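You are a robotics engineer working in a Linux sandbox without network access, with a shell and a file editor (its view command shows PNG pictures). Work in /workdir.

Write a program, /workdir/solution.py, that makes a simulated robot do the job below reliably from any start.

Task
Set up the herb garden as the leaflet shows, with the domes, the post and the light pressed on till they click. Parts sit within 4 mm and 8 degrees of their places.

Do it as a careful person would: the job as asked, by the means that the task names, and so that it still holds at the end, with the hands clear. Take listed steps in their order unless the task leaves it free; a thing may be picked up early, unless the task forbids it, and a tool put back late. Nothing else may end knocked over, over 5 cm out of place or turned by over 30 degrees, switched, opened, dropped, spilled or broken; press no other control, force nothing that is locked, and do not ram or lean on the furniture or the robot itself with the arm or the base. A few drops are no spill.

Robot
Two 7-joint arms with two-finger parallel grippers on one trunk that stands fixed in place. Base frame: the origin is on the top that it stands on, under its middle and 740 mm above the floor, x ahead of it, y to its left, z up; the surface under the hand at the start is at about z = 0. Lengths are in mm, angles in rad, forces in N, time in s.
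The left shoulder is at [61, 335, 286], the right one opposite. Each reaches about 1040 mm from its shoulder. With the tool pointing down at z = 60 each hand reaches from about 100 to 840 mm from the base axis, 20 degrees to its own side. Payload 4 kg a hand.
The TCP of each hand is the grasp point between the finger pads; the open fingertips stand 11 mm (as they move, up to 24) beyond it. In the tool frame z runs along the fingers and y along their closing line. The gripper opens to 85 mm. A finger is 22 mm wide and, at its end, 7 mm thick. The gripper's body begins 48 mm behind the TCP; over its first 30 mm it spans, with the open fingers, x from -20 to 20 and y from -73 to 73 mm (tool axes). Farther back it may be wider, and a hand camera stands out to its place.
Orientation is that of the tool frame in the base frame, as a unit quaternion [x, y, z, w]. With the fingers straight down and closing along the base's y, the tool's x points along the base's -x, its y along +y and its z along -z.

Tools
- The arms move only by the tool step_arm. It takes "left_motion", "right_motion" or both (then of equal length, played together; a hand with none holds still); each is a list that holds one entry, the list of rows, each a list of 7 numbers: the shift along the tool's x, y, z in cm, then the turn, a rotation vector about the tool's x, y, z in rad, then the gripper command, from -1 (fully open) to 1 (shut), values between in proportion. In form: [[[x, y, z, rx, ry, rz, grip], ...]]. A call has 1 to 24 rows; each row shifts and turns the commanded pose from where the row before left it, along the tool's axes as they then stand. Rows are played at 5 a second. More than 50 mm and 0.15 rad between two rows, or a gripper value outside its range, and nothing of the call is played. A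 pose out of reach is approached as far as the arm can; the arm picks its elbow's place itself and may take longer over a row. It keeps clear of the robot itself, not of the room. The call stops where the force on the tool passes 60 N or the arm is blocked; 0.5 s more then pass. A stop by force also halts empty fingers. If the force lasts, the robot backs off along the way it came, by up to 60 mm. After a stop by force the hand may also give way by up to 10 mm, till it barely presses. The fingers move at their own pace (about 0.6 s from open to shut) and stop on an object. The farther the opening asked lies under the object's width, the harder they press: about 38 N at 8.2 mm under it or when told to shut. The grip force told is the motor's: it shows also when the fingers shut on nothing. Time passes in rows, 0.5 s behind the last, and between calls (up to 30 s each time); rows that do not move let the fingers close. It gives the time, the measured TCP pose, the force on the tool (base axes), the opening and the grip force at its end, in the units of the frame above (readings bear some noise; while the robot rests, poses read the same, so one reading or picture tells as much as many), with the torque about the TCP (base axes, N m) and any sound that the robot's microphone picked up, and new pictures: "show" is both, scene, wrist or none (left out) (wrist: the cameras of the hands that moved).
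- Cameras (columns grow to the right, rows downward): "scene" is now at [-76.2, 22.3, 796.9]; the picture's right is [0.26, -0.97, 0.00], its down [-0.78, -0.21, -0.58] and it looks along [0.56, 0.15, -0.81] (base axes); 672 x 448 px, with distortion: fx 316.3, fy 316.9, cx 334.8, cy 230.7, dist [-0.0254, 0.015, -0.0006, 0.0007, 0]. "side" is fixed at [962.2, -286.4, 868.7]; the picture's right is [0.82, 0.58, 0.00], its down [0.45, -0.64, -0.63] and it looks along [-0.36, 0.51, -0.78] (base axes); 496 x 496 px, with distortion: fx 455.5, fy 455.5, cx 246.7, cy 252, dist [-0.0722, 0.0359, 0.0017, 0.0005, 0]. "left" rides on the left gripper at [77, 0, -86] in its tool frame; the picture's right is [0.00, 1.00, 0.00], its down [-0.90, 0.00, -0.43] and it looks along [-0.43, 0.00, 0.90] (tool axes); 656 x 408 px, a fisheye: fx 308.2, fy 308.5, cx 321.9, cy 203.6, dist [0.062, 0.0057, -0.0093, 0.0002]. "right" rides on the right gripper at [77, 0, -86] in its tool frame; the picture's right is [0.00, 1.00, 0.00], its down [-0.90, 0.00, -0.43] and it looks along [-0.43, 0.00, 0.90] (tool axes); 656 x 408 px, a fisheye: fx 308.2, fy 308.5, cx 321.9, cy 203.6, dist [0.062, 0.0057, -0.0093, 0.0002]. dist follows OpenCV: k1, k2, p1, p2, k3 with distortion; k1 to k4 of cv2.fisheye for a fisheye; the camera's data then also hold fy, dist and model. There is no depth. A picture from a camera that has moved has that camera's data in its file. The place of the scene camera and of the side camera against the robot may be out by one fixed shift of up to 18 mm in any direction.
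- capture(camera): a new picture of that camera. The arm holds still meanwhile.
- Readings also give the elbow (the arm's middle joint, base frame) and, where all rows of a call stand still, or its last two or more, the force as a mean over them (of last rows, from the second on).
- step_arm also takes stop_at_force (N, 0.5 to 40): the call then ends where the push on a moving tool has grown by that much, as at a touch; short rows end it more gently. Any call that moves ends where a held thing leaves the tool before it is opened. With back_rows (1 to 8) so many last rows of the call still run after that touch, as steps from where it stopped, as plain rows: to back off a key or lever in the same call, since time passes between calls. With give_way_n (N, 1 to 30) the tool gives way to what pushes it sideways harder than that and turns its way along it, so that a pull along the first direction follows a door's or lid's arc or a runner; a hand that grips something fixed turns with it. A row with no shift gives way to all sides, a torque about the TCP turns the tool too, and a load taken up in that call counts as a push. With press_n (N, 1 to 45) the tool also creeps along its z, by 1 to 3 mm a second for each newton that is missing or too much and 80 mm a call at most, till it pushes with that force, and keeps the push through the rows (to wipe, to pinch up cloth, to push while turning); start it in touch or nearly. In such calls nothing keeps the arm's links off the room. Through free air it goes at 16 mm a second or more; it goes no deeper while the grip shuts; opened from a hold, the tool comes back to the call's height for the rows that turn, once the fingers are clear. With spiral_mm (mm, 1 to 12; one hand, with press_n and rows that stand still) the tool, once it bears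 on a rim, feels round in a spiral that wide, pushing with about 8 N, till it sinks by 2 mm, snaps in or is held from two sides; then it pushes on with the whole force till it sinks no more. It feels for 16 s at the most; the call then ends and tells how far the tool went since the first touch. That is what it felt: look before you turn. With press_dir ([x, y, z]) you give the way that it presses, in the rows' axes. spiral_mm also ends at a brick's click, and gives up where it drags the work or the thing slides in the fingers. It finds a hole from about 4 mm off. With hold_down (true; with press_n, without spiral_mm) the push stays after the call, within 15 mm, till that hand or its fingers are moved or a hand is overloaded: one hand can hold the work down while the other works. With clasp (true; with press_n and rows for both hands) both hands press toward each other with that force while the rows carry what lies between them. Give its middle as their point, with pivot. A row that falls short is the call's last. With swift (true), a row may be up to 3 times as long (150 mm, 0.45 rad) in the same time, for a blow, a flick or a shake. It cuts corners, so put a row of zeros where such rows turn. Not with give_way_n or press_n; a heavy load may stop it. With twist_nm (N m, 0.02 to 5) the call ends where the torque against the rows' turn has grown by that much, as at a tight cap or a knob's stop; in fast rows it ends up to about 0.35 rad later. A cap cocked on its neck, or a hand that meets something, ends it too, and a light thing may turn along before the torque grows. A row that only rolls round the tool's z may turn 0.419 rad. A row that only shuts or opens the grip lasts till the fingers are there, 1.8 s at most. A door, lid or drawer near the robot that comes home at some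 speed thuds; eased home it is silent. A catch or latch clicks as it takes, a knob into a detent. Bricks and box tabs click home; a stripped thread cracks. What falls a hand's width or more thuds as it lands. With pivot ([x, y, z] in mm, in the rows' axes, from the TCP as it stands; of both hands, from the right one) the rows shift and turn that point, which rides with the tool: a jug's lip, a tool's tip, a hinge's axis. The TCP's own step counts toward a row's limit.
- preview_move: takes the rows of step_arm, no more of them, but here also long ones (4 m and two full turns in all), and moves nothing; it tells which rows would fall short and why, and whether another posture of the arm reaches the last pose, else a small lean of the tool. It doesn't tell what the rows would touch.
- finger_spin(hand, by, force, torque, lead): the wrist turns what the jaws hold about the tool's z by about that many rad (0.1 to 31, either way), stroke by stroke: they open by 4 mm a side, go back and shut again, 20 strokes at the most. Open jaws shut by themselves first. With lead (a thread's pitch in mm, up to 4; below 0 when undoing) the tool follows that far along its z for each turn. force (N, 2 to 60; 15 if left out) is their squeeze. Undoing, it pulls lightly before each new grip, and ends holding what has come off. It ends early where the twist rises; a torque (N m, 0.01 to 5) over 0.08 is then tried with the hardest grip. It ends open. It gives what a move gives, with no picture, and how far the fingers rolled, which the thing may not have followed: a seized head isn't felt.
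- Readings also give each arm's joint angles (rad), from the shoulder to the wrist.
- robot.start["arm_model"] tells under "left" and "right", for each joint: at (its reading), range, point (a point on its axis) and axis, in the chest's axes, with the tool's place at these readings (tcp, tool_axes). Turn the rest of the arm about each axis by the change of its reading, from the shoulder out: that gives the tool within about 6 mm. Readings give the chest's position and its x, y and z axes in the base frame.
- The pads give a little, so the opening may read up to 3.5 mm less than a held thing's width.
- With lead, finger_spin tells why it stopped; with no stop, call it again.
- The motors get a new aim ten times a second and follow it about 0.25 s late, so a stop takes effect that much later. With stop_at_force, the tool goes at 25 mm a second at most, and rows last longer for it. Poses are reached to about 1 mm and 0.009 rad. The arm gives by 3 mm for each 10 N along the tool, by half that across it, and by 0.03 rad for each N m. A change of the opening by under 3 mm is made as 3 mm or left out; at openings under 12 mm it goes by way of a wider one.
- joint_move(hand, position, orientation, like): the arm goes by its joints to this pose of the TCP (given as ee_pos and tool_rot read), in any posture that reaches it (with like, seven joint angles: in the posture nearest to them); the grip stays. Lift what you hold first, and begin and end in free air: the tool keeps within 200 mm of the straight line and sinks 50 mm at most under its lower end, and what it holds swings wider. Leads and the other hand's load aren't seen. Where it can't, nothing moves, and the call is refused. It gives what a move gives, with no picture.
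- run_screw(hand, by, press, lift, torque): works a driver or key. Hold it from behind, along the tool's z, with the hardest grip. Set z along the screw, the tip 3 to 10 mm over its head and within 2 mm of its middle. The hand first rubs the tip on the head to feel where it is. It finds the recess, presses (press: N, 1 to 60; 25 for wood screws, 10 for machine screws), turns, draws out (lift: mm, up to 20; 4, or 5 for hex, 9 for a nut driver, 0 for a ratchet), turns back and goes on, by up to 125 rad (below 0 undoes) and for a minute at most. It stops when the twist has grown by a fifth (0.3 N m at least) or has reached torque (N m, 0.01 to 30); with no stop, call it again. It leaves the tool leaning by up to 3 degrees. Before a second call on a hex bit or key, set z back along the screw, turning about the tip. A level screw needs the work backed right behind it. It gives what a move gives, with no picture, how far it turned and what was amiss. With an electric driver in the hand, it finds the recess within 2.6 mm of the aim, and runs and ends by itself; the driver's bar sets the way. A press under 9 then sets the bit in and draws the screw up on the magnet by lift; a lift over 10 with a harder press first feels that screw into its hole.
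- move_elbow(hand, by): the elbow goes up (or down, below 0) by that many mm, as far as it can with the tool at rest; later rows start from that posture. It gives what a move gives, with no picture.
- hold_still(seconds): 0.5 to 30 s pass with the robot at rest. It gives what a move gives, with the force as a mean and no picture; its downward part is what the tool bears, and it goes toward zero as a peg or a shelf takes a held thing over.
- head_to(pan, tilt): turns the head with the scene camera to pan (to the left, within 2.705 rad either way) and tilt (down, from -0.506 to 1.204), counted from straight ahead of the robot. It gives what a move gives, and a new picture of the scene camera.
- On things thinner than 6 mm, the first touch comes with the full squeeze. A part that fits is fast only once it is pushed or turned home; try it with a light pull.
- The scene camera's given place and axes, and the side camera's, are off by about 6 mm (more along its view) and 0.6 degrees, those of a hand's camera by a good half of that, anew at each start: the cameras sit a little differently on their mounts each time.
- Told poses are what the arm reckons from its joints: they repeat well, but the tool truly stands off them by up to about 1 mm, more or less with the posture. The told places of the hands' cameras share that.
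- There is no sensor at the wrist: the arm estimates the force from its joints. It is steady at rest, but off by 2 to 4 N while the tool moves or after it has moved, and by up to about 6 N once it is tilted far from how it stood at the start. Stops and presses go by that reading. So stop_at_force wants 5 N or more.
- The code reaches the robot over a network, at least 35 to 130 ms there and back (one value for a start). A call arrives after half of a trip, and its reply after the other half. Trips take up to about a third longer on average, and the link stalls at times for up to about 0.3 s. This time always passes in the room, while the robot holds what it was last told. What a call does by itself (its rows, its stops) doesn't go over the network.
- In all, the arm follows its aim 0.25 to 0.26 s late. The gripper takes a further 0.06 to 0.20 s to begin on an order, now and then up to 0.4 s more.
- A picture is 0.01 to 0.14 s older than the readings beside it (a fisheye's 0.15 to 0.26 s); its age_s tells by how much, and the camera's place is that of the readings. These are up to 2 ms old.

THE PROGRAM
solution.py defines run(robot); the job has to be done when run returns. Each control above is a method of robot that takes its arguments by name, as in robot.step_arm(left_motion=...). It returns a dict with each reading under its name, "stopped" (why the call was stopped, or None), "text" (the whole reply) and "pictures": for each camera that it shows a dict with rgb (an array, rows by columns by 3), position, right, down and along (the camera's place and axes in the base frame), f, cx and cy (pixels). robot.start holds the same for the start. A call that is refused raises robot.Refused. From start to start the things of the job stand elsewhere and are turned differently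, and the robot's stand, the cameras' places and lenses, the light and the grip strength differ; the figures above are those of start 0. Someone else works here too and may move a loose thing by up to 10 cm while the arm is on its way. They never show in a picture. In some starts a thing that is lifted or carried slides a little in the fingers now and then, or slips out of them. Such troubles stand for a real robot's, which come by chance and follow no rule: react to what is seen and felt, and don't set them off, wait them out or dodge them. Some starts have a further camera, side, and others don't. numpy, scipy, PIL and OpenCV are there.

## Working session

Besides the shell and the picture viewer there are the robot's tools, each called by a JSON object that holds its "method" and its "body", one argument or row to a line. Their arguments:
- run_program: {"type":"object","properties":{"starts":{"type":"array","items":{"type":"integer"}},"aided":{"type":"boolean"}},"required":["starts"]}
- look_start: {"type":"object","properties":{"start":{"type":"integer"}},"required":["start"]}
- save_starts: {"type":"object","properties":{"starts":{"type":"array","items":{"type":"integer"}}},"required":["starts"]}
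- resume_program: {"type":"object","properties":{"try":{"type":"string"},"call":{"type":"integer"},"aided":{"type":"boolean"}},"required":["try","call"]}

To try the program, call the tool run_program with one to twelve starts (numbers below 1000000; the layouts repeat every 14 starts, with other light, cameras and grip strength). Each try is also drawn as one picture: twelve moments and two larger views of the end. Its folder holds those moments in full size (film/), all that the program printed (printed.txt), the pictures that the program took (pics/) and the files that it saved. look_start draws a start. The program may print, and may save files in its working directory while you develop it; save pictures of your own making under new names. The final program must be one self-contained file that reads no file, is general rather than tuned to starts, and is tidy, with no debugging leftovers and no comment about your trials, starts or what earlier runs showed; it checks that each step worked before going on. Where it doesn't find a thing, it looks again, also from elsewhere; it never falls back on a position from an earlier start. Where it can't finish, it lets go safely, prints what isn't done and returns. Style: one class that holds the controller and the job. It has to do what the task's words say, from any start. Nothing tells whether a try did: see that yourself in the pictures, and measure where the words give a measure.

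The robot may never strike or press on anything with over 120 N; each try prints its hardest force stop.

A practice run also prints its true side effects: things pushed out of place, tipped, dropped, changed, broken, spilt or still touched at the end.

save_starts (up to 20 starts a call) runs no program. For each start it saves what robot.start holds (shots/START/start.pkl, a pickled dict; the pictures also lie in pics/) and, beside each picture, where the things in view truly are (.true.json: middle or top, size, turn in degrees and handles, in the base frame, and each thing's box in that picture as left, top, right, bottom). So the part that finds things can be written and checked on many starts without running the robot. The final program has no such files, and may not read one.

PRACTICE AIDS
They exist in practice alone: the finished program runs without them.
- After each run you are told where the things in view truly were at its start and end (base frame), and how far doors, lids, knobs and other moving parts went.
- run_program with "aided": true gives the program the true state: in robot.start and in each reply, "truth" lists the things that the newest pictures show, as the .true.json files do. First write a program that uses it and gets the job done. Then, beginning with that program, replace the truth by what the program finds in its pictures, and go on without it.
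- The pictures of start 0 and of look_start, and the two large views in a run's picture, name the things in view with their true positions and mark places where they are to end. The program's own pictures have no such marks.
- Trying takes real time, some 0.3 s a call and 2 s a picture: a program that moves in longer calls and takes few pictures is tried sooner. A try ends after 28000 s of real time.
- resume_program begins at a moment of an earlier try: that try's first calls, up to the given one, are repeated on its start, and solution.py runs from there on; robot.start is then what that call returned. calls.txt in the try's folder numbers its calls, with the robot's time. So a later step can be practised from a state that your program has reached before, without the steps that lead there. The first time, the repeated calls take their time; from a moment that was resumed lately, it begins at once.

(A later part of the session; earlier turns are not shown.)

```bash
cd /workdir && cat dev/src/b_shapes.py dev/src/c_arm.py
```

```text
# ---------------------------------------------------------------- the things

BOARD_TOP = 10.0
DECK_TOP = 82.0
SOCKET_Y = 73.5
HOLES = (-86.0, 0.0, 86.0)
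RIB_X = 43.0


def visible_edges(solids, rims):
    """The edge points of the coloured solids and of the rims, without those that lie within another solid."""
    groups = [(body.edges, body.colour, body) for body in solids if body.colour] + [(rim, "", None) for rim in rims]
    keep = [np.all([distance(other, edges.points, 1.0) > 0.3 for other in solids if other is not body] + [
        np.ones(len(edges.points), bool)], 0) if body else slice(None) for edges, _, body in groups]
    merged = Record(**{name: np.vstack([np.empty((0, 3))] + [getattr(group[0], name)[kept] for group, kept in
                                                             zip(groups, keep)])
                       for name in ("points", "along", "first", "second")})
    merged.colour = np.concatenate([[]] + [np.full(len(group[0].points[kept]), group[1])
                                           for group, kept in zip(groups, keep)])
    merged.sharp = (merged.colour == "") | ((merged.first * merged.second).sum(1) < 0.7)
    return merged


def kind(name, solids, rims=(), rests=(), twins=(0,), round=False):
    """A kind of thing. `rests` are the ways it can lie other than upright, `twins` the turns that look alike."""
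    corners = np.vstack([body.corners for body in solids])
    middle = (corners.min(0) + corners.max(0)) / 2
    rests = [shift(z=-apply(way, corners - middle)[:, 2].min()) @ way @ shift(*-middle) for way in (np.eye(4), *rests)]
    return Record(name=name, solids=solids, edges=visible_edges(solids, rims), corners=corners, middle=middle,
                  radius=np.linalg.norm(corners - middle, axis=1).max(), skin=skin(solids, 7.0), rests=rests,
                  twins=twins, round=round)


TANK = kind("tank", [box(135, 58, 0, 78, 28, colour="white"), box(21.8, 16.5, 0, 78, y=SOCKET_Y, colour="white")],
            [opening_rim(outline(131.3, 54.2, 26, 78)), opening_rim(trapezium(14.7, 10.6, 9.5, 78, SOCKET_Y))],
            twins=(0, 180))
DECK = kind("deck", [box(134.8, 58, 5.5, 10, 28, colour="black"), box(130, 53, 0, 5.5, 24, colour="black"),
                     box(2.5, 17, 10, 23, x=RIB_X), box(2.5, 17, 10, 23, x=-RIB_X)],
            [opening_rim(circle(19.7, 10, x)) for x in HOLES])
BASKET = kind("basket", [lathe((12.3, 0), (19.5, 39), colour="white"), lathe((24.6, 39), (24.6, 41), colour="white"),
                         lathe((21.8, 41), (21.8, 52), colour="white")], [opening_rim(circle(18.1, 52))],
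              rests=[turn("x", 74), turn("x", 180)], round=True)
PLUG = kind("plug", [lathe((8, 0), (14.3, 40), (14.3, 56), colour="brown")], rests=[turn("x", 82), turn("x", 180)],
            round=True)
DOME = kind("dome", [lathe((24.3, 0), (24.4, 11.5), (23.3, 17), (21.2, 22.3), (16.7, 27.8), colour="blue")],
            rests=[turn("x", 20), turn("x", 180)], round=True)
POST = kind("post", [solid(trapezium(14, 10, 9, 0), trapezium(14, 10, 9, 35), colour="black"),
                     solid(trapezium(11.3, 7.9, 6.8, 35), trapezium(11.3, 7.9, 6.8, 199), colour="white")],
            rests=[turn("x", 90)], twins=(0, 102, 180, 258))
LIGHT = kind("light", [box(115, 26.5, 2, 20, 23, colour="white"), box(15.7, 17, 5, 20, y=43, colour="white"),
                       box(19, 14.4, 0, 22, y=SOCKET_Y, colour="white")])
PARTS_BOARD = kind("parts board", [box(130, 150, 0, 9.5, 12, colour="green"), box(18, 115, 9.5, 24, x=-22),
                                   box(16, 3, 9.5, 26, x=104, y=62), box(16, 3, 9.5, 26, x=104, y=-29)],
                   [opening_rim(shift(y=y)[:3, 3] + circle(11.4, 24, -22)) for y in (-90, 0, 90)],
                   twins=(0, 90, 180, 270))
FAR_BOARD = kind("far board", [box(140, 150, 0, 9.5, 12, colour="green")], twins=(0, 90))

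# Room that the left hand leaves to the leaflet, to its own arm's foot and to the head's mast.
KEEP_OUT = kind("keep-out", [solid(outline(320, 125, 0, 0, 580, -100), outline(320, 35, 0, 280, 580, -200)),
                             box(50, 50, 0, 340, 50, x=60, y=332), box(60, 60, 0, 900, 60, x=-25)])


def grip_family(point, headings, pitches, width, depth, squeeze, play, cost=0.0, fits=True, aside=0.0, skew=0.0):
    """Grips that close on a point of a thing, `depth` behind the fingertips.

    The jaws come `play` wider than the thing and shut to `squeeze` under its width. With `aside`, a pitched
    finger meets the point that much nearer to its lower corner. With `skew` they come turned by that angle and
    straighten the thing as they shut. `fits` tells whether the grips serve to fit the thing.
    """
    def tool(heading, pitch):
        return pointing(*point, heading, pitch) @ shift(x=aside * np.sign(pitch), z=depth - fingertip(width))

    return [Record(tool=tool(heading + skew, pitch), hold=tool(heading, pitch), width=width,
                   wide=min(width + play, 85.0), shut=max(width - squeeze, 0.0), cost=cost + abs(pitch) / 12, fits=fits)
            for heading in headings for pitch in pitches]


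def both_ways(*angles):
    return [sign * angle for angle in angles for sign in (1, -1)]


def low_grips(x, y, headings, pitches, width, floor, **options):
    """Grips on a low thing whose fingers end just over the floor, however they are pitched."""
    return [grip for pitch in pitches for grip in
            grip_family((x, y, floor + 11 * abs(np.sin(np.radians(pitch)))), headings, [pitch], width, 0.0, **options)]


AROUND = range(0, 360, 15)
DECK.grips = [grip for x in (RIB_X, -RIB_X) for grip in
              low_grips(x, 0, (90, 270), [0] + both_ways(8, 16, 24), 5.0, 12.0, squeeze=5, play=26)]
BASKET.grips = (grip_family((0, 0, 48.5), AROUND, [0, 10, -10], 43.5, 4.0, 5, 22)
                + grip_family((0, 0, 48.5), AROUND, both_ways(20, 30, 40, 50, 60, 70, 80), 49.0, 9.0, 6, 18, 1.0))
PLUG.grips = grip_family((0, 0, 49), AROUND, [0] + both_ways(10, 20, 30, 40, 50, 60, 70, 80), 29.0, 6.5, 5, 20)
DOME.grips = (grip_family((0, 0, 2.5), AROUND, [0], 48.0, 0.0, 9, 18)
              + grip_family((0, 0, 4.0), AROUND, both_ways(10), 48.0, 0.0, 9, 18, 1.0)
              + [grip for pitch in (20, 30, 40) for grip in
                 grip_family((0, 0, 2 + 5 * np.sin(np.radians(pitch))), AROUND, both_ways(pitch), 48.0, 0.0, 9, 18,
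                             pitch / 10, aside=6.0)])
POST.grips = (grip_family((0, 0, 188), (0, 180), [0] + both_ways(10, 20, 30), 14.0, 14.0, 14, 26)
              + [grip for z in (105, 135, 185) for depth in (9.5, 5.5, 3.5) for grip in
                 grip_family((0, 0, z), (90, 270), both_ways(70, 80, 90), 24.0, depth, 24, 24, 9.5 - depth, False)])
LIGHT.grips = (low_grips(0, SOCKET_Y, (90, 270), [0] + both_ways(10, 20, 30), 38.0, 4.0, squeeze=38, play=24)
               + [grip for skew in (0, 12, -12, 24, -24) for x, y, heading, width in
                  ((0, SOCKET_Y, 90, 38.0), (0, 46, 90, 30.0), (42, 0, 0, 54.0), (-42, 0, 0, 54.0),
                   (70, 0, 0, 54.0), (-70, 0, 0, 54.0))
                  for grip in low_grips(x, y, (heading, heading + 180), (0, 25, 40, 50, 56, 61), width, 2.5,
                                        squeeze=width, play=26 + abs(skew), fits=False, skew=skew,
                                        cost=abs(skew) / 3 + np.hypot(x, y - 10) / 20)])

# For each part: how far above its seat it is brought, a rim can catch it and it is surely inside, the height on the
# part of what surrounds the seat, the push that sets it (N), and where a part that clicks can be pressed from above.
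for _part, *_values in ((DECK, 35, 6, 3.5, 0, 8, None), (BASKET, 60, 39, 5, 39, 0, None), (PLUG, 70, 49, 5, 49, 0, None),
                        (DOME, 40, 9, 4, -1, 22, (0, 0, 28.5)), (POST, 55, 28, 16, 0, 30, (0, 0, 199)),
                        (LIGHT, 40, 17, 12.5, 0, 34, (0, SOCKET_Y, 22))):
    _part.lead, _part.entry, _part.inside, _part.ledge, _part.push, _part.button = _values
APPROACH = 55.0
LIFT = 45.0

# Places, headings and tilts of the tool from which the hand camera sees the whole work area from all sides.
SURVEY = [(520, 330, 200, -90, 40), (330, 170, 230, -80, 0), (300, 300, 200, -130, 15), (400, 200, 200, 0, 15),
          (500, 200, 190, 0, -25), (600, 170, 250, -50, 20), (760, 260, 200, -20, 40), (850, 150, 190, 20, 50),
          (570, 230, 250, 60, 25), (560, 100, 200, 90, 40), (380, 100, 190, 95, 25), (340, 250, 240, 90, 0)]
UNKNOWN = kind("unknown", [box(520, 200, 0, 120, x=620, y=200)])


class Setback(Exception):
    """A step didn't go as planned; the job looks again and goes on from what it finds."""


class Stuck(Exception):
    """The job can't go on."""


class HerbGarden:
    """The arm's controller, what the hand camera tells about the table, and the job."""

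    def __init__(self, robot):
        self.robot = robot
        self.reply = robot.start
        self.opening = 85.0
        self.heard = ""
        self.things = [Record(kind=part, pose=None, last=None, in_hand=None, seated=part is TANK, clicked=False)
                       for part in [TANK, PARTS_BOARD, FAR_BOARD, DECK, POST, LIGHT] + 3 * [BASKET, PLUG, DOME]]
        self.tank = self.things[0]
        self.seats = self.list_seats()
        self.grip = None
        self.aim = None
        self.failed_aims = []
        self.table = None
        self.light_in_reach = False
        self.garden_measured = True
        self.held = None
        self.grip_lists = {}
        self.mount = np.eye(4)
        self.gain = np.ones(3)
        self.calibrated = False
        self.read_arm_model(robot.start)

    # ------------------------------------------------------------ kinematics

    def read_arm_model(self, start):
        model = start["arm_model"]["left"]
        chest = np.eye(4)
        chest[:3] = np.c_[np.transpose(start["chest axes"]), start["chest position"]]
        self.limits = np.array(model["range"], float).T
        self.joint_points = apply(chest, model["point"])
        self.joint_axes = unit(np.array(model["axis"]) @ chest[:3, :3].T)
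        self.joint_readings = np.array(model["at"], float)
        self.model_tool = chest @ motion(model["tcp"], rotvec(np.transpose(model["tool_axes"])))
        tool, points, axes = self.forward(np.zeros((1, 7)))
        self.shoulder, self.straight_tool = points[0, 1], tool[0, :3, :3]
        self.links = np.diff([points[0, 1, 2], points[0, 3, 2], points[0, 5, 2], tool[0, 2, 3]])
        self.senses = np.sign(axes[0, :, 1] + axes[0, :, 2])

    def forward(self, joints):
        """The tool's poses, and a point on each joint's axis with that axis, for rows of joint angles."""
        steps = motion(0.0, (joints - self.joint_readings)[..., None] * self.joint_axes)
        steps[..., :3, 3] = self.joint_points - np.einsum("njab,jb->nja", steps[..., :3, :3], self.joint_points)
        for joint in range(1, 7):
            steps[:, joint] = steps[:, joint - 1] @ steps[:, joint]
        points = np.einsum("njab,jb->nja", steps[..., :3, :3], self.joint_points) + steps[..., :3, 3]
        return steps[:, 6] @ self.model_tool, points, np.einsum("njab,jb->nja", steps[..., :3, :3], self.joint_axes)

    def elbow_up(self, tools):
        """Rough joint angles for tool poses, with the elbow straight above the line to the wrist."""
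        upper, fore, hand = self.links
        way = tools[:, :3, 3] - hand * tools[:, :3, 2] - self.shoulder
        span = np.clip(np.linalg.norm(way, axis=1), 1.01 * abs(upper - fore), upper + fore - 1)
        heading = np.arctan2(way[:, 1], way[:, 0])
        pitch = (np.arctan2(np.hypot(way[:, 0], way[:, 1]), way[:, 2])
                 - np.arccos((upper ** 2 + span ** 2 - fore ** 2) / (2 * upper * span)))
        bend = np.arccos((span ** 2 - upper ** 2 - fore ** 2) / (2 * upper * fore))
        forearm = (turn("z", np.degrees(heading)) @ turn("y", np.degrees(pitch + bend)))[:, :3, :3]
        wrist = np.swapaxes(forearm, 1, 2) @ tools[:, :3, :3] @ self.straight_tool.T
        sense = np.where(wrist[:, 0, 2] < -0.5 * np.abs(wrist[:, 1, 2]), -1.0, 1.0)
        return self.senses * np.c_[heading, pitch, 0 * pitch, bend,
                                   np.arctan2(sense * wrist[:, 1, 2], sense * wrist[:, 0, 2]),
                                   sense * np.arccos(np.clip(wrist[:, 2, 2], -1, 1)),
                                   np.arctan2(sense * wrist[:, 2, 1], -sense * wrist[:, 2, 0])]

    def solve(self, tools, joints=None, rounds=6, aiming=1.0):
        """Joint angles as near to the tool poses as the arm gets, and how far off they leave it.

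        `aiming` tells how much the tool's orientation counts beside its place.
        """
        joints = self.elbow_up(tools) if joints is None else np.broadcast_to(joints, (len(tools), 7))
        for attempt in range(rounds + 1):
            joints = np.clip(joints, self.limits[0] + 0.03, self.limits[1] - 0.03)
            reached, points, axes = self.forward(joints)
            error = np.c_[(tools - reached)[:, :3, 3] / 300, aiming * rotvec(tools @ inverse(reached))]
            if attempt == rounds:
                return joints, 300 * np.linalg.norm(error, axis=1)
            jacobian = np.concatenate([np.cross(axes, reached[:, None, :3, 3] - points) / 300, aiming * axes], 2)
            normal = np.swapaxes(jacobian, 1, 2) @ jacobian + 3e-3 * np.eye(6)
            step = (jacobian @ np.linalg.solve(normal, error[..., None]))[..., 0]
            joints = joints + step / np.maximum(1, np.abs(step).max(1, keepdims=True) / 0.3)

    def strain(self, joints, miss):
        """A cost for postures near a limit, a stretched arm or a straight wrist; infinite out of reach."""
        room = np.minimum(joints - self.limits[0], self.limits[1] - joints) - [0, 0, 0, 0, 0, 0, 0.15]
        cost = 40 * np.maximum(0.35 - room, 0).sum(1) + 20 * np.maximum(0.3 - np.abs(joints[:, 5]), 0)
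        cost += 3 * np.maximum(np.abs(joints[:, 4]) - 1.2, 0)
        return np.where((miss < 1.5) & (room.min(1) > 0.06), cost, np.inf)

    def distrust(self, tools):
        """A cost for tool poses like those at which something has gone wrong."""
        cost = np.zeros(len(tools))
        for aim in self.failed_aims:
            length, angle = apart(aim, tools)
            cost += 8 * (length < 80) * np.maximum(1 - angle / 40, 0)
        return cost

    # ------------------------------------------------------------ keeping clear

    def gaps(self, tools, points, things, limit=30.0):
        """For each tool pose, the least distance from points that ride on the tool to the things."""
        least = np.full(len(tools), limit)
        for thing in things:
            local = inverse(thing.pose) @ tools
            middle = apply(inverse(local), [thing.kind.middle])[:, 0]
            outside = np.maximum(np.maximum(points.min(0) - middle, middle - points.max(0)), 0)
            near = np.linalg.norm(outside, axis=1) < thing.kind.radius + limit
            if near.any():
                placed = apply(local[near], points).astype(np.float32)
                for body in thing.kind.solids:
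                    least[near] = np.minimum(least[near], distance(body, placed, limit).min(1))
        return least

    def obstacles(self, *but):
        things = [thing for thing in self.things if thing.pose is not None and thing is not self.held
                  and not any(thing is other for other in but)]
        return things + [Record(kind=KEEP_OUT, pose=np.eye(4))]

    def hazards(self):
        """What the arm stays away from; while a thing is lost, that is anything low over the table."""
        lost = [thing for thing in self.things if thing.pose is None]
        return (self.obstacles() + [Record(kind=UNKNOWN, pose=np.eye(4))] * bool(lost)
                + [Record(kind=thing.kind, pose=thing.last) for thing in lost if thing.last is not None])

    def hand_points(self, opening):
        return np.vstack([skin(finger_solids(opening), 3.0), PALM_POINTS])

    def moving_points(self, opening):
        """Points that cover the hand and what it holds."""
        load = [apply(self.held.in_hand, self.held.kind.skin)] if self.held else []
        return np.vstack([self.hand_points(opening)] + load)

    def room(self, tools, points, things):
        """The least distance from points that ride on the tool to the things and the table."""
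        height = (tools[:, 2, :3] @ points.T).min(1) + tools[:, 2, 3]
        return np.minimum(height, self.gaps(tools, points, things))

    def arm_room(self, joints, things):
        """The least distance from the forearm and the wrist to the things and the table."""
        tools, points, _ = self.forward(joints)
        flange = apply(tools, [[0, 0, -190]])[:, 0]
        shares = np.linspace(0, 1, 6)[:, None, None]
        spine = np.concatenate([points[:, 3] + shares * (points[:, 5] - points[:, 3]),
                                points[:, 5] + shares[1::2] * (flange - points[:, 5])])
        least = np.minimum(spine[..., 2], 80.0)
        for thing in things:
            local = apply(inverse(thing.pose), spine.reshape(-1, 3)).reshape(spine.shape)
            for body in thing.kind.solids:
                least = np.minimum(least, distance(body, local, 80.0))
        return least.min(0) - 50

    # ------------------------------------------------------------ moving

    def tool(self, hand="left"):
        return motion(self.reply[hand + "_ee_pos"], Rotation.from_quat(self.reply[hand + "_tool_rot"]).as_rotvec())

    def joints(self):
        return np.array(self.reply["left_joint angles"], float)

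    def width(self):
        return self.reply["left_gripper_width"]

    def force(self):
        return np.array(self.reply["left_contact_force"], float)

    def play(self, poses, hand="left", **options):
        """Plays one row to each pose in turn; returns why the arm stopped short, or None."""
        grip = float(np.clip(1 - 2 * self.opening / 85, -1, 1)) if hand == "left" else -1.0
        for first in range(0, len(poses), 22):
            chain = self.densified(np.concatenate([[self.tool(hand)], poses[first:first + 22]]))
            steps = inverse(chain[:-1]) @ chain[1:]
            rows = np.c_[steps[:, :3, 3] / 10, rotvec(steps), np.full(len(steps), grip)].tolist()
            for row in range(0, len(rows), 24):
                self.reply = self.robot.step_arm(**{hand + "_motion": [rows[row:row + 24]]}, **options)
                self.heard += "".join(line for line in self.reply["text"].splitlines() if line.startswith("heard"))
                if self.reply["stopped"]:
                    return self.reply["stopped"]
        return None

    @staticmethod
    def densified(chain):
        """The chain of poses with every step short enough for a row."""
        length, angle = apart(chain[:-1], chain[1:])
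        pieces = np.ceil(np.maximum(np.maximum(length / 49, angle / 8.4), 1e-6)).astype(int)
        return np.concatenate([chain[:1]] + [between(a, b, np.arange(1, n + 1) / n)
                                             for a, b, n in zip(chain[:-1], chain[1:], pieces)])

    def line(self, goal, step=25.0, hand="left", **options):
        start = self.tool(hand)
        length, angle = apart(start, goal)
        count = max(1, int(np.ceil(max(length / step, angle / 5))))
        return self.play(between(start, goal, np.arange(1, count + 1) / count), hand, **options)

    def settle(self, goal, point=(0.0, 0.0, 0.0), tolerance=0.6):
        """Goes the last little way to a pose, then makes up for what a point on the tool falls short by."""
        self.expect_free(self.line(goal, 12.0, **({"stop_at_force": 10} if self.held is None else {})))
        for _ in range(3):
            miss = (apply(goal, [point]) - apply(self.tool(), [point]))[0]
            if np.linalg.norm(miss) < tolerance:
                return
            self.expect_free(self.line(shift(*miss) @ self.tool()))
        if np.linalg.norm(miss) > 3:
            raise Setback("the arm doesn't get to its pose")

    def set_jaws(self, opening):
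        self.opening = opening
        self.play([self.tool()] * 2)

    @staticmethod
    def expect_free(stopped):
        if stopped:
            raise Setback(stopped)

    def route(self, goal, goal_joints):
        """Tool poses that lead to the goal over everything on the table, as low as leaves good room."""
        start, start_joints = self.tool(), self.joints()
        points, things = self.moving_points(max(self.opening, self.width())), self.hazards()
        share = np.linspace(0, 1, 41)[:, None]
        progress = np.clip((share - 0.1) / 0.8, 0, 1)
        seeds = start_joints + progress * (goal_joints - start_joints)
        swung = self.forward(seeds)[0]
        level = swung.copy()
        level[:, :3, 3] = start[:3, 3] + progress * (goal - start)[:3, 3]
        at_ends = np.minimum(self.room(np.array([start, goal]), points, things),
                             self.arm_room(np.array([start_joints, goal_joints]), things)) - 0.5
        from_ends = np.minimum(share, 1 - share)[:, 0]
        wanted = np.minimum(np.where(share[:, 0] < 0.5, *at_ends) + 80 * from_ends, 22)
        best = None
        for rise in (0, 20, 45, 80, 130, 200, 280):
            for base, aiming in ((level, 1.0), (swung, 1.0), (level, 0.0), (swung, 0.0)):
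                height = max(start[2, 3], goal[2, 3]) + rise - base[:, 2, 3] if rise else 0 * from_ends
                ramp = np.sin(np.pi / 2 * np.minimum(from_ends / 0.25, 1))
                joints, _ = self.solve(shift(z=height * ramp) @ base, seeds, 8, aiming)
                tools = self.forward(joints)[0]
                lack = np.maximum(wanted - np.minimum(self.room(tools, points, things),
                                                      self.arm_room(joints, things)), 0).max()
                if np.abs(np.diff(joints, axis=0)).max() < 0.45 and (best is None or lack < best[0] - 1):
                    best = lack, joints, tools
            if best and best[0] < 1:
                break
        if best is None or best[0] > 12:
            raise Setback("no clear way for the arm")
        _, joints, tools = best
        tools[0], tools[-1] = start, goal
        length, angle = apart(tools[:-1], tools[1:])
        pace = np.max([length / 40, angle / 7, np.abs(np.diff(joints, axis=0)).max(1) / 0.11], 0) + 1e-6
        clock = np.r_[0, np.cumsum(pace * np.interp(from_ends[1:], [0, 0.12], [2.0, 1.0]))]
        count = int(np.ceil(clock[-1]))
        index = np.minimum(np.interp(np.arange(1, count + 1) / count * clock[-1], clock, np.arange(41)), 40 - 1e-9)
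        return np.array([between(tools[int(i)], tools[int(i) + 1], [i % 1])[0] for i in index])

    def travel(self, goal):
        self.aim = goal
        joints, miss = self.solve(goal[None])
        if miss[0] > 3:
            raise Setback("a pose is out of reach")
        self.expect_free(self.play(self.route(goal, joints[0])))
        length, angle = apart(self.tool(), goal)
        if length > 15 or angle > 4:
            raise Setback("the arm fell short of its pose")

    def park_right_hand(self):
        start = self.tool("right")
        self.line(shift(z=430 - start[2, 3]) @ start, 40.0, "right")
        self.line(shift(*(np.array([450, -260, 430]) - start[:3, 3])) @ start, 45.0, "right")
```

```bash
cd /workdir && cat dev/src/d1_look.py dev/src/d2_fit.py dev/src/d3_find.py
```

```text
    # ------------------------------------------------------------ taking pictures

    def look(self):
        self.reply = self.robot.hold_still(seconds=0.5)
        if self.held:
            self.held.pose = self.tool() @ self.held.in_hand
        return self.make_view(self.robot.capture(camera="left")["pictures"]["left"], self.tool(), self.width())

    def look_from(self, tools):
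        """Views from those of the tool poses that the arm gets to."""
        views = []
        for tool in tools:
            try:
                self.travel(tool)
            except Setback:
                self.rise()
            views.append(self.look())
            if self.held:
                views[-1].clear *= shadow(views[-1], self.held.kind.solids, self.held.pose, 5) == 0
        return views

    def vantages(self, point, count, away=170.0):
        """Tool poses from which the camera sees a point from sides as different as can be."""
        heading, tilt = (grid.ravel() for grid in np.meshgrid(np.arange(0, 360, 30), [-15, 0, 20, 40, 55]))
        tools = np.concatenate([pointing(*point, heading, tilt) @ shift(z=-back) for back in (away, away + 70)])
        joints, miss = self.solve(tools)
        things, eyes = self.hazards(), apply(tools, [CAMERA])[:, 0]
        cost = (self.strain(joints, miss) + np.linalg.norm(eyes - point, axis=1) / 30 + np.tile(tilt, 2) / 15
                + 8 * np.maximum(joints[:, 0] - 0.9, 0))
        cost[(self.room(tools, self.moving_points(85.0), things) < 20) | (self.arm_room(joints, things) < 15)] = np.inf
        for thing in self.obstacles():
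            if min(distance(body, apply(inverse(thing.pose), [point]), 15.0)[0] for body in thing.kind.solids) > 10:
                cost += 15 * np.array([blocked(eye, [point], thing.kind.solids, thing.pose)[0] for eye in eyes])
        ways, chosen, at = unit(eyes - point), [], self.joints()
        while len(chosen) < count and np.isfinite(cost).any():
            chosen.append(np.argmin(cost + 1.5 * np.abs(joints - at).max(1)))
            cost = cost + 25 * np.exp((ways @ ways[chosen[-1]] - 1) / 0.15)
            at = joints[chosen[-1]]
        return tools[chosen]

    def make_view(self, picture, tool, width):
        told = motion(picture["position"], rotvec(np.c_[picture["right"], picture["down"], picture["along"]]))
        lens = Record(centre=np.array([picture["cx"], picture["cy"]]), focal=np.array([picture["f"], picture["fy"]]),
                      curve=np.r_[picture["dist"][::-1], 1.0])
        view = Record(told=told, lens=lens, tool=tool, width=width,
                      plain=cv2.GaussianBlur(picture["rgb"].astype(np.float32), (0, 0), 0.6))
        self.develop(view)
        return view

    def develop(self, view):
        """Balances a view's colours, and marks the pixels that neither the fingers nor the lens's rim hide."""
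        view.camera = view.told @ self.mount
        view.image = view.plain * self.gain.astype(np.float32)
        view.shares = colour_shares(view.image)
        rows, columns = view.image.shape[:2]
        across, down = np.meshgrid(np.arange(columns), np.arange(rows))
        aside = np.abs(across - view.lens.centre[0])
        inside = (np.hypot(aside, down - view.lens.centre[1]) < 0.525 * columns) & ((down < 0.9 * rows) | (aside < 35))
        fingers = shadow(view, finger_solids(view.width), view.tool, 3 if self.calibrated else 12)
        view.clear = (inside & (fingers == 0)).astype(np.float32)

    def balance(self, views):
        """Sets the colour gains by the table's wood."""
        floor = np.stack(np.meshgrid(np.arange(150, 1000, 10), np.arange(-20, 380, 10), 0), -1).reshape(-1, 3)
        colours = np.vstack([sample(view.plain, pixels)[sample(view.clear, pixels) > 0.99]
                             for view in views for pixels in [project(view, floor)]]) + 1
        tints = np.log(colours[:, ::2] / colours[:, 1:2])
        tint = np.array([0.22, -0.3])
        for reach in (0.2, 0.15, 0.1, 0.08, 0.08, 0.08):
            wood = (np.linalg.norm(tints - tint, axis=1) < reach) & (colours[:, 1] > np.median(colours[:, 1]) * 0.7)
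            tint = np.median(tints[wood], 0)
        self.gain = np.exp([0.12 - tint[0], 0, -0.23 - tint[1]]) * 110 / np.median(colours[wood, 1])

    # ------------------------------------------------------------ fitting models to pictures

    def in_sight(self, view, thing, points):
        """Which of a thing's points the view shows."""
        eye = view.camera[:3, 3]
        seen = sample(view.clear, project(view, points)) > 0.99
        for other in [thing] + [other for other in self.things if other is not thing and other.pose is not None]:
            way, middle = points[seen] - eye, apply(other.pose, [other.kind.middle])[0] - eye
            if len(way) and np.linalg.norm(np.cross(unit(way), middle), axis=1).min() < other.kind.radius:
                seen[seen] = ~blocked(eye, points[seen], other.kind.solids, other.pose)
        return seen

    def match_edges(self, view, thing, reach):
        """Looks across each visible edge of the model, `reach` mm either way, for the picture's edge."""
        edges, eye = thing.kind.edges, view.camera[:3, 3]
        way = edges.points - apply(inverse(thing.pose), [eye])[0]
        first, second = (edges.first * way).sum(1) < 0, (edges.second * way).sum(1) < 0
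        index = np.flatnonzero((first != second) | (first & edges.sharp))
        index = index[self.in_sight(view, thing, apply(thing.pose, edges.points[index]))]
        if len(index) < 4:
            return None
        points, axes = apply(thing.pose, edges.points[index]), thing.pose[:3, :3].T
        pixels = project(view, points)
        slopes = np.stack([project(view, points + 0.1 * step) - pixels for step in np.eye(3)], -1) / 0.1
        along = np.einsum("nab,nb->na", slopes, edges.along[index] @ axes)
        across = unit(along[:, ::-1] * [1, -1])
        pull = np.einsum("na,nab->nb", across, slopes)
        outward = np.where((pull * ((edges.first + edges.second)[index] @ axes)).sum(1) < 0, -1.0, 1.0)[:, None]
        across, pull = across * outward, pull * outward
        span = np.maximum(reach * np.linalg.norm(pull, axis=1), 2.0)[:, None]
        steps = np.arange(-np.ceil(span.max()) - 3, np.ceil(span.max()) + 3.1, 0.5)
        line = pixels[:, None] + steps[:, None] * across[:, None]
        band = line[:, :, None] + np.array([-0.3, 0, 0.3])[:, None] * along[:, None, None]
        change = np.linalg.norm(gaussian_filter1d(np.sqrt(sample(view.image, band).mean(2)), 1.6, 1, order=1), axis=2)
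        leaving = np.zeros_like(change)
        for colour in set(edges.colour[index]) - {""}:
            chosen = edges.colour[index] == colour
            share = sample(view.shares[colour], line[chosen])
            leaving[chosen] = np.maximum(-10 * gaussian_filter1d(share, 4.0, 1, order=1), 0)
        strength = change / (change + 0.15) * (0.4 + leaving) * (sample(view.clear, line) > 0.99)
        peaks = (change >= np.roll(change, 1, 1)) & (change > np.roll(change, -1, 1)) & (np.abs(steps) <= span)
        merit = peaks * strength * np.exp(-(steps / span) ** 2)
        row, best = np.arange(len(index)), np.clip(merit.argmax(1), 1, len(steps) - 2)
        before, at, after = (change[row, best + step] for step in (-1, 0, 1))
        offset = steps[best] + 0.25 * np.clip((before - after) / np.minimum(before - 2 * at + after, -1e-6), -1, 1)
        return Record(index=index, points=points, pull=pull, offset=offset, span=span[:, 0],
                      strength=(peaks * strength)[row, best], outline=(first != second)[index],
                      length=np.minimum(np.linalg.norm(along, axis=1), 8.0) / 8)

    def fit(self, things, views, spreads, reaches, frames=None, mount=False):
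        """Moves the things, and with `mount` the camera on the hand, till their edges meet those in the views.

        `spreads` tell how far each thing is expected to shift (mm) and turn (degrees) along the axes of its frame.
        Things that share a single spread move as one body.
        """
        frames = frames or [shift(*apply(thing.pose, [thing.kind.middle])[0]) for thing in things]
        numbers = np.minimum(np.arange(len(things)), len(spreads) - 1)
        starts = [thing.pose for thing in things]
        scale = np.r_[1.0, 1.0, 1.0, np.radians([1, 1, 1])]
        prior = np.diag(1 / (np.vstack([spreads, MOUNT_SPREAD]) * scale).ravel() ** 2)
        state = np.zeros((len(spreads) + 1, 6))
        mounted = self.mount
        for reach in reaches:
            slopes, offsets, weights, widths = [np.empty((0, state.size))], [[]], [[]], [[]]
            for number, thing in zip(numbers, things):
                for view in views:
                    found = self.match_edges(view, thing, reach)
                    if found:
                        block = np.zeros((len(found.index),) + state.shape)
                        for column, frame, sign in [(number, frames[number], 1)] + [(-1, view.camera, -1)] * mount:
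                            pull = sign * found.pull @ frame[:3, :3]
                            block[:, column] = np.c_[pull, np.cross(apply(inverse(frame), found.points), pull)]
                        slopes.append(block.reshape(len(block), -1))
                        offsets.append(found.offset)
                        weights.append(found.strength * found.length)
                        widths.append(found.span)
            slopes, offsets, weights, widths = map(np.concatenate, (slopes, offsets, weights, widths))
            step = np.zeros(state.size)
            for share in (1.0, 0.6, 0.4, 0.3, 0.3):
                width = np.maximum(share * widths, 0.7)
                weighted = slopes.T * weights / (1 + ((offsets - slopes @ step) / width) ** 2) ** 2 / (0.6 + width) ** 2
                step = np.linalg.solve(weighted @ slopes + prior, weighted @ offsets - prior @ state.ravel())
            state += step.reshape(state.shape)
            moves = motion(state[:, :3], state[:, 3:])
            for number, thing, start in zip(numbers, things, starts):
                thing.pose = frames[number] @ moves[number] @ inverse(frames[number]) @ start
            if mount:
                self.mount = mounted @ moves[-1]
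                for view in views:
                    view.camera = view.told @ self.mount

    def agreement(self, things, views):
        """From 0 to 1, how well the views bear out the things' outlines and colours, and how much they show."""
        met = shown = 0.0
        for thing, view in product(things, views):
            found = self.match_edges(view, thing, 2.5)
            if found:
                weight = found.length * np.where(found.outline, 1.0, 0.45)
                close = np.exp(-(found.offset / found.span) ** 2)
                met += (weight * close * np.minimum(found.strength / 0.6, 1)).sum()
                shown += weight.sum()
        return met / (shown + 1), shown

    # ------------------------------------------------------------ finding things

    def of_kind(self, *parts):
        return [thing for part in parts for thing in self.things if thing.kind is part]

    def hulls(self, views):
        """For each cell of the grid and each colour, how well the views agree that the cell has that colour."""
        cells = GRID.reshape(-1, 3)
        total = np.zeros((len(cells), len(PALETTE) + 1), np.float32)
        for view in views:
            pixels = project(view, cells)
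            seen = np.flatnonzero(sample(view.clear, pixels) > 0.99)
            if self.tank.pose is not None:
                behind = seen[sample(shadow(view, TANK.solids, self.tank.pose), pixels[seen]) > 0]
                hidden = blocked(view.camera[:3, 3], cells[behind], TANK.solids, self.tank.pose)
                seen = np.setdiff1d(seen, behind[hidden], True)
            total[seen] += sample(np.dstack([*view.shares.values(), view.clear]), pixels[seen])
        return (total[:, :-1] / np.maximum(total[:, -1:], 2)).reshape(GRID.shape[:3] + (-1,))

    @staticmethod
    def guesses(part, hulls, floors):
        """Resting poses in which a kind of thing fills its colours' hulls, with their scores, the best first."""
        def values(spots, cells, colours):
            x, y, z = (np.clip(spots[:, axis, None] + cells[:, axis], 0, GRID.shape[axis] - 1) for axis in range(3))
            return hulls[x, y, z, colours] ** 3

        stride = 1 + int(part.radius / 100)
        spots = np.argwhere(np.ones(GRID.shape[:2] + (1,), bool)[::stride, ::stride]) * stride
        out = []
        for rest in part.rests:
            pairs, colours = template(part, rest)
            headings = np.arange(0, 360, 360 if part.round and abs(rest[2, 2]) > 0.99 else 10)
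            for pose in np.concatenate([shift(z=floor) @ turn("z", headings) for floor in floors]):
                inner, outer = np.round(apply(pose, pairs) / CELL).astype(int).swapaxes(0, 1)
                near = spots[values(spots, inner[:10], colours[:10]).mean(1) > 0.15]
                for count, least in ((30, 0.08), (len(pairs), 0.12)):
                    score = (values(near, inner[:count], colours[:count])
                             - values(near, outer[:count], colours[:count])).mean(1)
                    near, score = near[score > least], score[score > least]
                out += [(score[i], shift(*GRID[tuple(near[i])]) @ pose @ rest, rest) for i in np.argsort(-score)[:60]]
        return sorted(out, key=lambda guess: -guess[0])

    def find(self, part, views, hulls, floors=(0, BOARD_TOP), within=(-np.inf, np.inf)):
        """Looks for the missing things of a kind between two values of x; those that it finds get their poses."""
        missing = [thing for thing in self.of_kind(part) if thing.pose is None]
        others = [thing for thing in self.obstacles() if "board" not in thing.kind.name + part.name]
        tried, found = [], []
        for score, pose, rest in self.guesses(part, hulls, floors) if missing else []:
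            middle = apply(pose, [part.middle])[0]
            if (any(np.linalg.norm(middle - at) < min(0.7 * part.radius, 60) and way is rest and axis @ pose[:3, 2] > 0.88
                    for at, way, axis in tried) or not within[0] < middle[0] < within[1]
                    or not self.on_table(middle, 0) or self.overlaps(part, pose, others)):
                continue
            tried.append((middle, rest, pose[:3, 2]))
            for twin in part.twins:
                guess = Record(kind=part, pose=pose @ turn("z", twin), score=score, twin=twin)
                self.fit([guess], views, [LOOSE if hasattr(part, "grips") else FLAT], (10, 6, 3, 2))
                guess.agreement, shown = self.agreement([guess], views)
                if guess.agreement > 0.52 and shown > 20:
                    found.append(guess)
            if len(tried) >= (8 + 10 * len(missing) if part.round else 3):
                break
        for guess in sorted(found, key=lambda guess: -guess.agreement - 0.1 * guess.score):
            if missing and not self.overlaps(part, guess.pose, others):
                others.append(missing.pop(0))
                others[-1].pose = guess.pose
                self.level(others[-1], views)

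    def level(self, thing, views):
        """Stands a thing that is all but upright truly so, and gives a round one a level x axis."""
        if thing.kind.round:
            axis = thing.pose[:3, 2]
            thing.pose = (shift(*thing.pose[:3, 3]) @ turn("z", np.degrees(np.arctan2(axis[0], -axis[1])))
                          @ turn("x", lean(thing.pose)))
        floors = np.array([0, BOARD_TOP, DECK_TOP])
        floor = floors[np.abs(floors - thing.pose[2, 3]).argmin()]
        if thing.kind is DOME and lean(thing.pose) < 45 and thing.pose[2, 3] < 20:
            self.rest_dome(thing, views)
        elif lean(thing.pose) < (4 if thing.kind.round else 1) and abs(thing.pose[2, 3] - floor) < 2.5:
            thing.pose = shift(*thing.pose[:2, 3], floor) @ turn("z", heading_of(thing.pose))
            self.fit([thing], views, [FLAT], (3, 2))

    def rest_dome(self, dome, views):
        """A dome's outline hardly tells its tilt, so it is tried both flat and leaning on a board's edge."""
        around = apply(turn("z", np.arange(0, 360, 2.0)), [[24, 0, 0]])[:, 0]
        start, options = dome.pose, []
        for tilts, bonus in (([0], 0.02), (np.arange(8, 28), 0)):
            dome.pose = start
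            heading, tilt = (grid.ravel() for grid in np.meshgrid(np.arange(0, 360, 10), tilts))
            for _ in range(3):
                x, y, _ = apply(dome.pose, [DOME.middle])[0]
                poses = shift(x, y) @ turn("z", heading) @ turn("x", tilt) @ shift(*-DOME.middle)
                rim = apply(poses, around)
                height = (np.nan_to_num(self.bare_height(rim)) - rim[..., 2]).max(1)
                dome.pose = shift(z=height.min()) @ poses[height.argmin()]
                self.fit([dome], views, [(3, 3, 0.05, 0.03, 0.03, 0.03)], (4, 2))
            if not options or height.min() < options[0][2] + 1:
                options.append((self.agreement([dome], views)[0] + bonus, dome.pose, height.min()))
        dome.pose = max(options, key=lambda option: option[0])[1]

    @staticmethod
    def overlaps(part, pose, things):
        """Whether a thing at a pose would lie partly within one of the things."""
        core = apply(pose, part.middle + 0.7 * (part.skin - part.middle))
        return any((distance(body, apply(inverse(thing.pose), core), 1.0) < 0).mean() > 0.1
                   for thing in things for body in thing.kind.solids)

    def on_table(self, points, margin):
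        return (points[..., :2] @ self.table[:, :2].T + self.table[:, 2]).max(-1) < -margin

    def bare_height(self, points):
        """The height of the table or board under points; not a number off the table."""
        height = np.where(self.on_table(points, 25), 0.0, np.nan)
        for board in self.of_kind(PARTS_BOARD, FAR_BOARD):
            if board.pose is not None:
                local = apply(inverse(board.pose), points * [1, 1, 0] + [0, 0, 5])
                height[distance(board.kind.solids[0], local, 1.0) < 0] = BOARD_TOP
        return height

    def calibrate(self, views):
        """Finds the colour cast, the table's outline and how the camera truly sits on the hand."""
        self.balance(views)
        for view in views:
            self.develop(view)
        hulls = self.hulls(views)
        top = cv2.erode((hulls[:, :, 0, :2].sum(2) > 0.6).astype(np.uint8), np.ones((3, 3), np.uint8))
        _, labels, sizes, _ = cv2.connectedComponentsWithStats(top)
        cells = np.isin(labels, 1 + np.flatnonzero(sizes[1:, cv2.CC_STAT_AREA] > 300))
        self.table = ConvexHull(GRID[:, :, 0, :2][cells]).equations - [0, 0, 1.5 * CELL]
        marks = [Record(kind=part, pose=pose) for part in (TANK, DECK) for pose in
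                 [pose for _, pose, _ in self.guesses(part, hulls, (0,))[:40]
                  if not self.overlaps(part, pose, self.obstacles())][:1]]
        self.fit(marks, views, [(8, 8, 10 * (mark.kind is DECK) + 0.05, 0.03, 0.03, 6) for mark in marks],
                 (14, 10, 7, 4, 2.5, 2), mount=True)
        self.calibrated = True
        for view in views:
            self.develop(view)

    def find_missing(self, views):
        if self.tank.pose is None:
            self.find_garden(views)
        if self.tank.pose is not None:
            self.find_in_seats(views)
            hulls, middle = self.hulls(views), self.tank.pose[0, 3]
            on_garden = (DECK_TOP,) if self.seats[0].thing else (DECK_TOP - 6,)
            for part in (DECK, LIGHT, PLUG, DOME, BASKET, POST):
                self.find(part, views, hulls)
                self.find(part, views, hulls, on_garden)
            self.find(PARTS_BOARD, views, hulls, (0,), (-np.inf, middle))
            self.find(FAR_BOARD, views, hulls, (0,), (middle, np.inf))
        return all(thing.pose is not None for thing in self.things)

    def find_garden(self, views):
        """Finds the tank, by the deck once that is on it, and with it all that has been fitted."""
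        deck = self.seats[0].thing
        if deck is None:
            return self.find(TANK, views, self.hulls(views), (0,))
        self.find(DECK, views, self.hulls(views), (deck.last[2, 3],))
        if deck.pose is None:
            return
        options = []
        for twin in (0, 180):
            move = shift(*deck.pose[:2, 3], 0) @ turn("z", heading_of(deck.pose) + twin - heading_of(deck.last)) @ shift(
                *-deck.last[:2, 3], 0)
            guess = Record(kind=TANK, pose=move @ self.tank.last)
            options.append((self.agreement([guess], views)[0] + 0.05 * move[0, 0], move))
        for thing in self.garden():
            thing.pose = max(options, key=lambda option: option[0])[1] @ thing.last
        self.follow(self.garden(), views)

    def find_in_seats(self, views):
        """Looks for missing parts in the free seats."""
        for seat in self.seats:
            thing = next((thing for thing in self.of_kind(seat.kind) if thing.pose is None), None)
            if thing and seat.thing is None and seat.carrier.thing:
                thing.pose = self.seat_poses(seat)[0]
                if self.follow([thing], views, LOOSE if seat.kind is DOME else IN_SEAT, 0.62):
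                    self.take_seat(thing)
                else:
                    thing.pose = None

    def survey(self):
        """Looks over the table, calibrates the camera and finds everything."""
        views = self.look_from([pointing(*place) for place in SURVEY])
        self.calibrate(views)
        if not self.find_missing(views):
            self.search(views)
        self.fit(self.things, views, [FLAT if lean(thing.pose) < 0.5 else LOOSE for thing in self.things],
                 (3, 2, 2), mount=True)
        for thing in self.things:
            self.level(thing, views)

    def search(self, views=()):
        """Looks for what is missing: around where it was last, then over the whole table, then from elsewhere."""
        views = list(views)
        places = [apply(thing.last, [thing.kind.middle])[0] for thing in self.things
                  if thing.pose is None and thing.last is not None]
        rounds = [lambda: self.vantages(np.r_[places[0][:2], 40], 4, 200.0)] * bool(places)
        rounds += [lambda: [pointing(*place) for place in SURVEY]] * (not views)
        rounds += [lambda x=x: np.concatenate([self.vantages(np.array([x, y, 20.0]), 3) for y in (60, 340)])
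                   for x in (230, 450, 700, 950)]
        for tools in rounds:
            views += self.look_from(tools())
            if self.find_missing(views):
                return
        raise Stuck("not found: " + ", ".join(thing.kind.name for thing in self.things if thing.pose is None))

    # ------------------------------------------------------------ keeping track

    def garden(self):
        return [thing for thing in self.things if thing.seated]

    def lose(self, thing):
        for other in self.garden() if thing.seated else [thing]:
            if other.pose is not None:
                other.last, other.pose = other.pose, None

    def follow(self, things, views, spread=FLAT, least=0.5):
        """Fits things, as one body, to new views; returns whether they are there, or None if too little shows."""
        before = [thing.pose for thing in things]
        if self.agreement(things, views)[1] < 5 * len(things) ** 0.8:
            return None
        self.fit(things, views, [spread], (np.clip(2 * spread[0], 4, 10), 4, 2.5, 2))
        there = bool(self.agreement(things, views)[0] > least)
        for thing, pose in zip(things, before) if not there else ():
            thing.pose = pose
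        return there

    def measure_garden(self):
        """Looks at the tank and all that is on it from several sides."""
        views = self.look_from(self.vantages(apply(self.tank.pose, [[0, 20, DECK_TOP]])[0], 3))
        if not self.follow(self.garden(), views):
            self.lose(self.tank)
            raise Setback("the tank has been moved")
        return views

    def check(self, view, *but, least=0.35):
        """Makes sure that what a view shows is where it was; returns how the garden stands off its place in it.

        That small offset is the error of the arm's posture there, so it holds for what the hand does next.
        """
        garden = self.garden()
        before = [thing.pose for thing in garden]
        gone = [self.tank] if self.follow(garden, [view], STEADY, least) is False else []
        offset = self.tank.pose @ inverse(before[0])
        for thing, pose in zip(garden, before):
            thing.pose = pose
        for thing in self.obstacles(*but, *garden)[:-1]:
            agreement, shown = self.agreement([thing], [view])
            if agreement < 0.3 and shown > max(12, thing.kind.radius / 3):
                pose = thing.pose
                gone += [thing] * (not self.follow([thing], [view], STEADY, 0.45))
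                thing.pose = pose
        for thing in gone:
            self.lose(thing)
        if gone:
            raise Setback("moved: " + ", ".join(thing.kind.name for thing in gone))
        if apart(before[0], offset @ before[0])[0] > 4.5:
            self.garden_measured = False
            raise Setback("the tank has shifted")
        return offset

    def fit_in_hand(self, view):
        """Measures how the held thing sits between the fingers. It may have slid, a post rolled, a dome given way."""
        thing, best = self.held, None
        rolls = [0] + both_ways(7, 14) * (thing.kind is POST and not self.grip.fits)
        squash = np.diag([1, min((view.width - 0.8) / self.grip.width, 1) if thing.kind is DOME else 1, 1, 1])
        for roll, (spread, reaches, penalty) in product(rolls, (
                ((1.5, 0.4, 1.0, 1.5, 2, 1.5), (5, 3, 2, 1.5), 0),
                ((6, 0.6, 6, 3, 12, 3), (14, 10, 7, 4, 2.5, 1.5), 0.04))):
            start = thing.in_hand @ turn("z", roll)
            thing.pose = view.tool @ squash @ start
            self.fit([thing], [view], [spread], reaches, [view.tool])
            agreement = self.agreement([thing], [view])[0] - penalty
            if best is None or agreement > best[0]:
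                best = agreement, thing.pose @ inverse(squash @ start) @ start
        thing.pose = best[1]
        thing.in_hand = inverse(view.tool) @ thing.pose
        return best[0]
```

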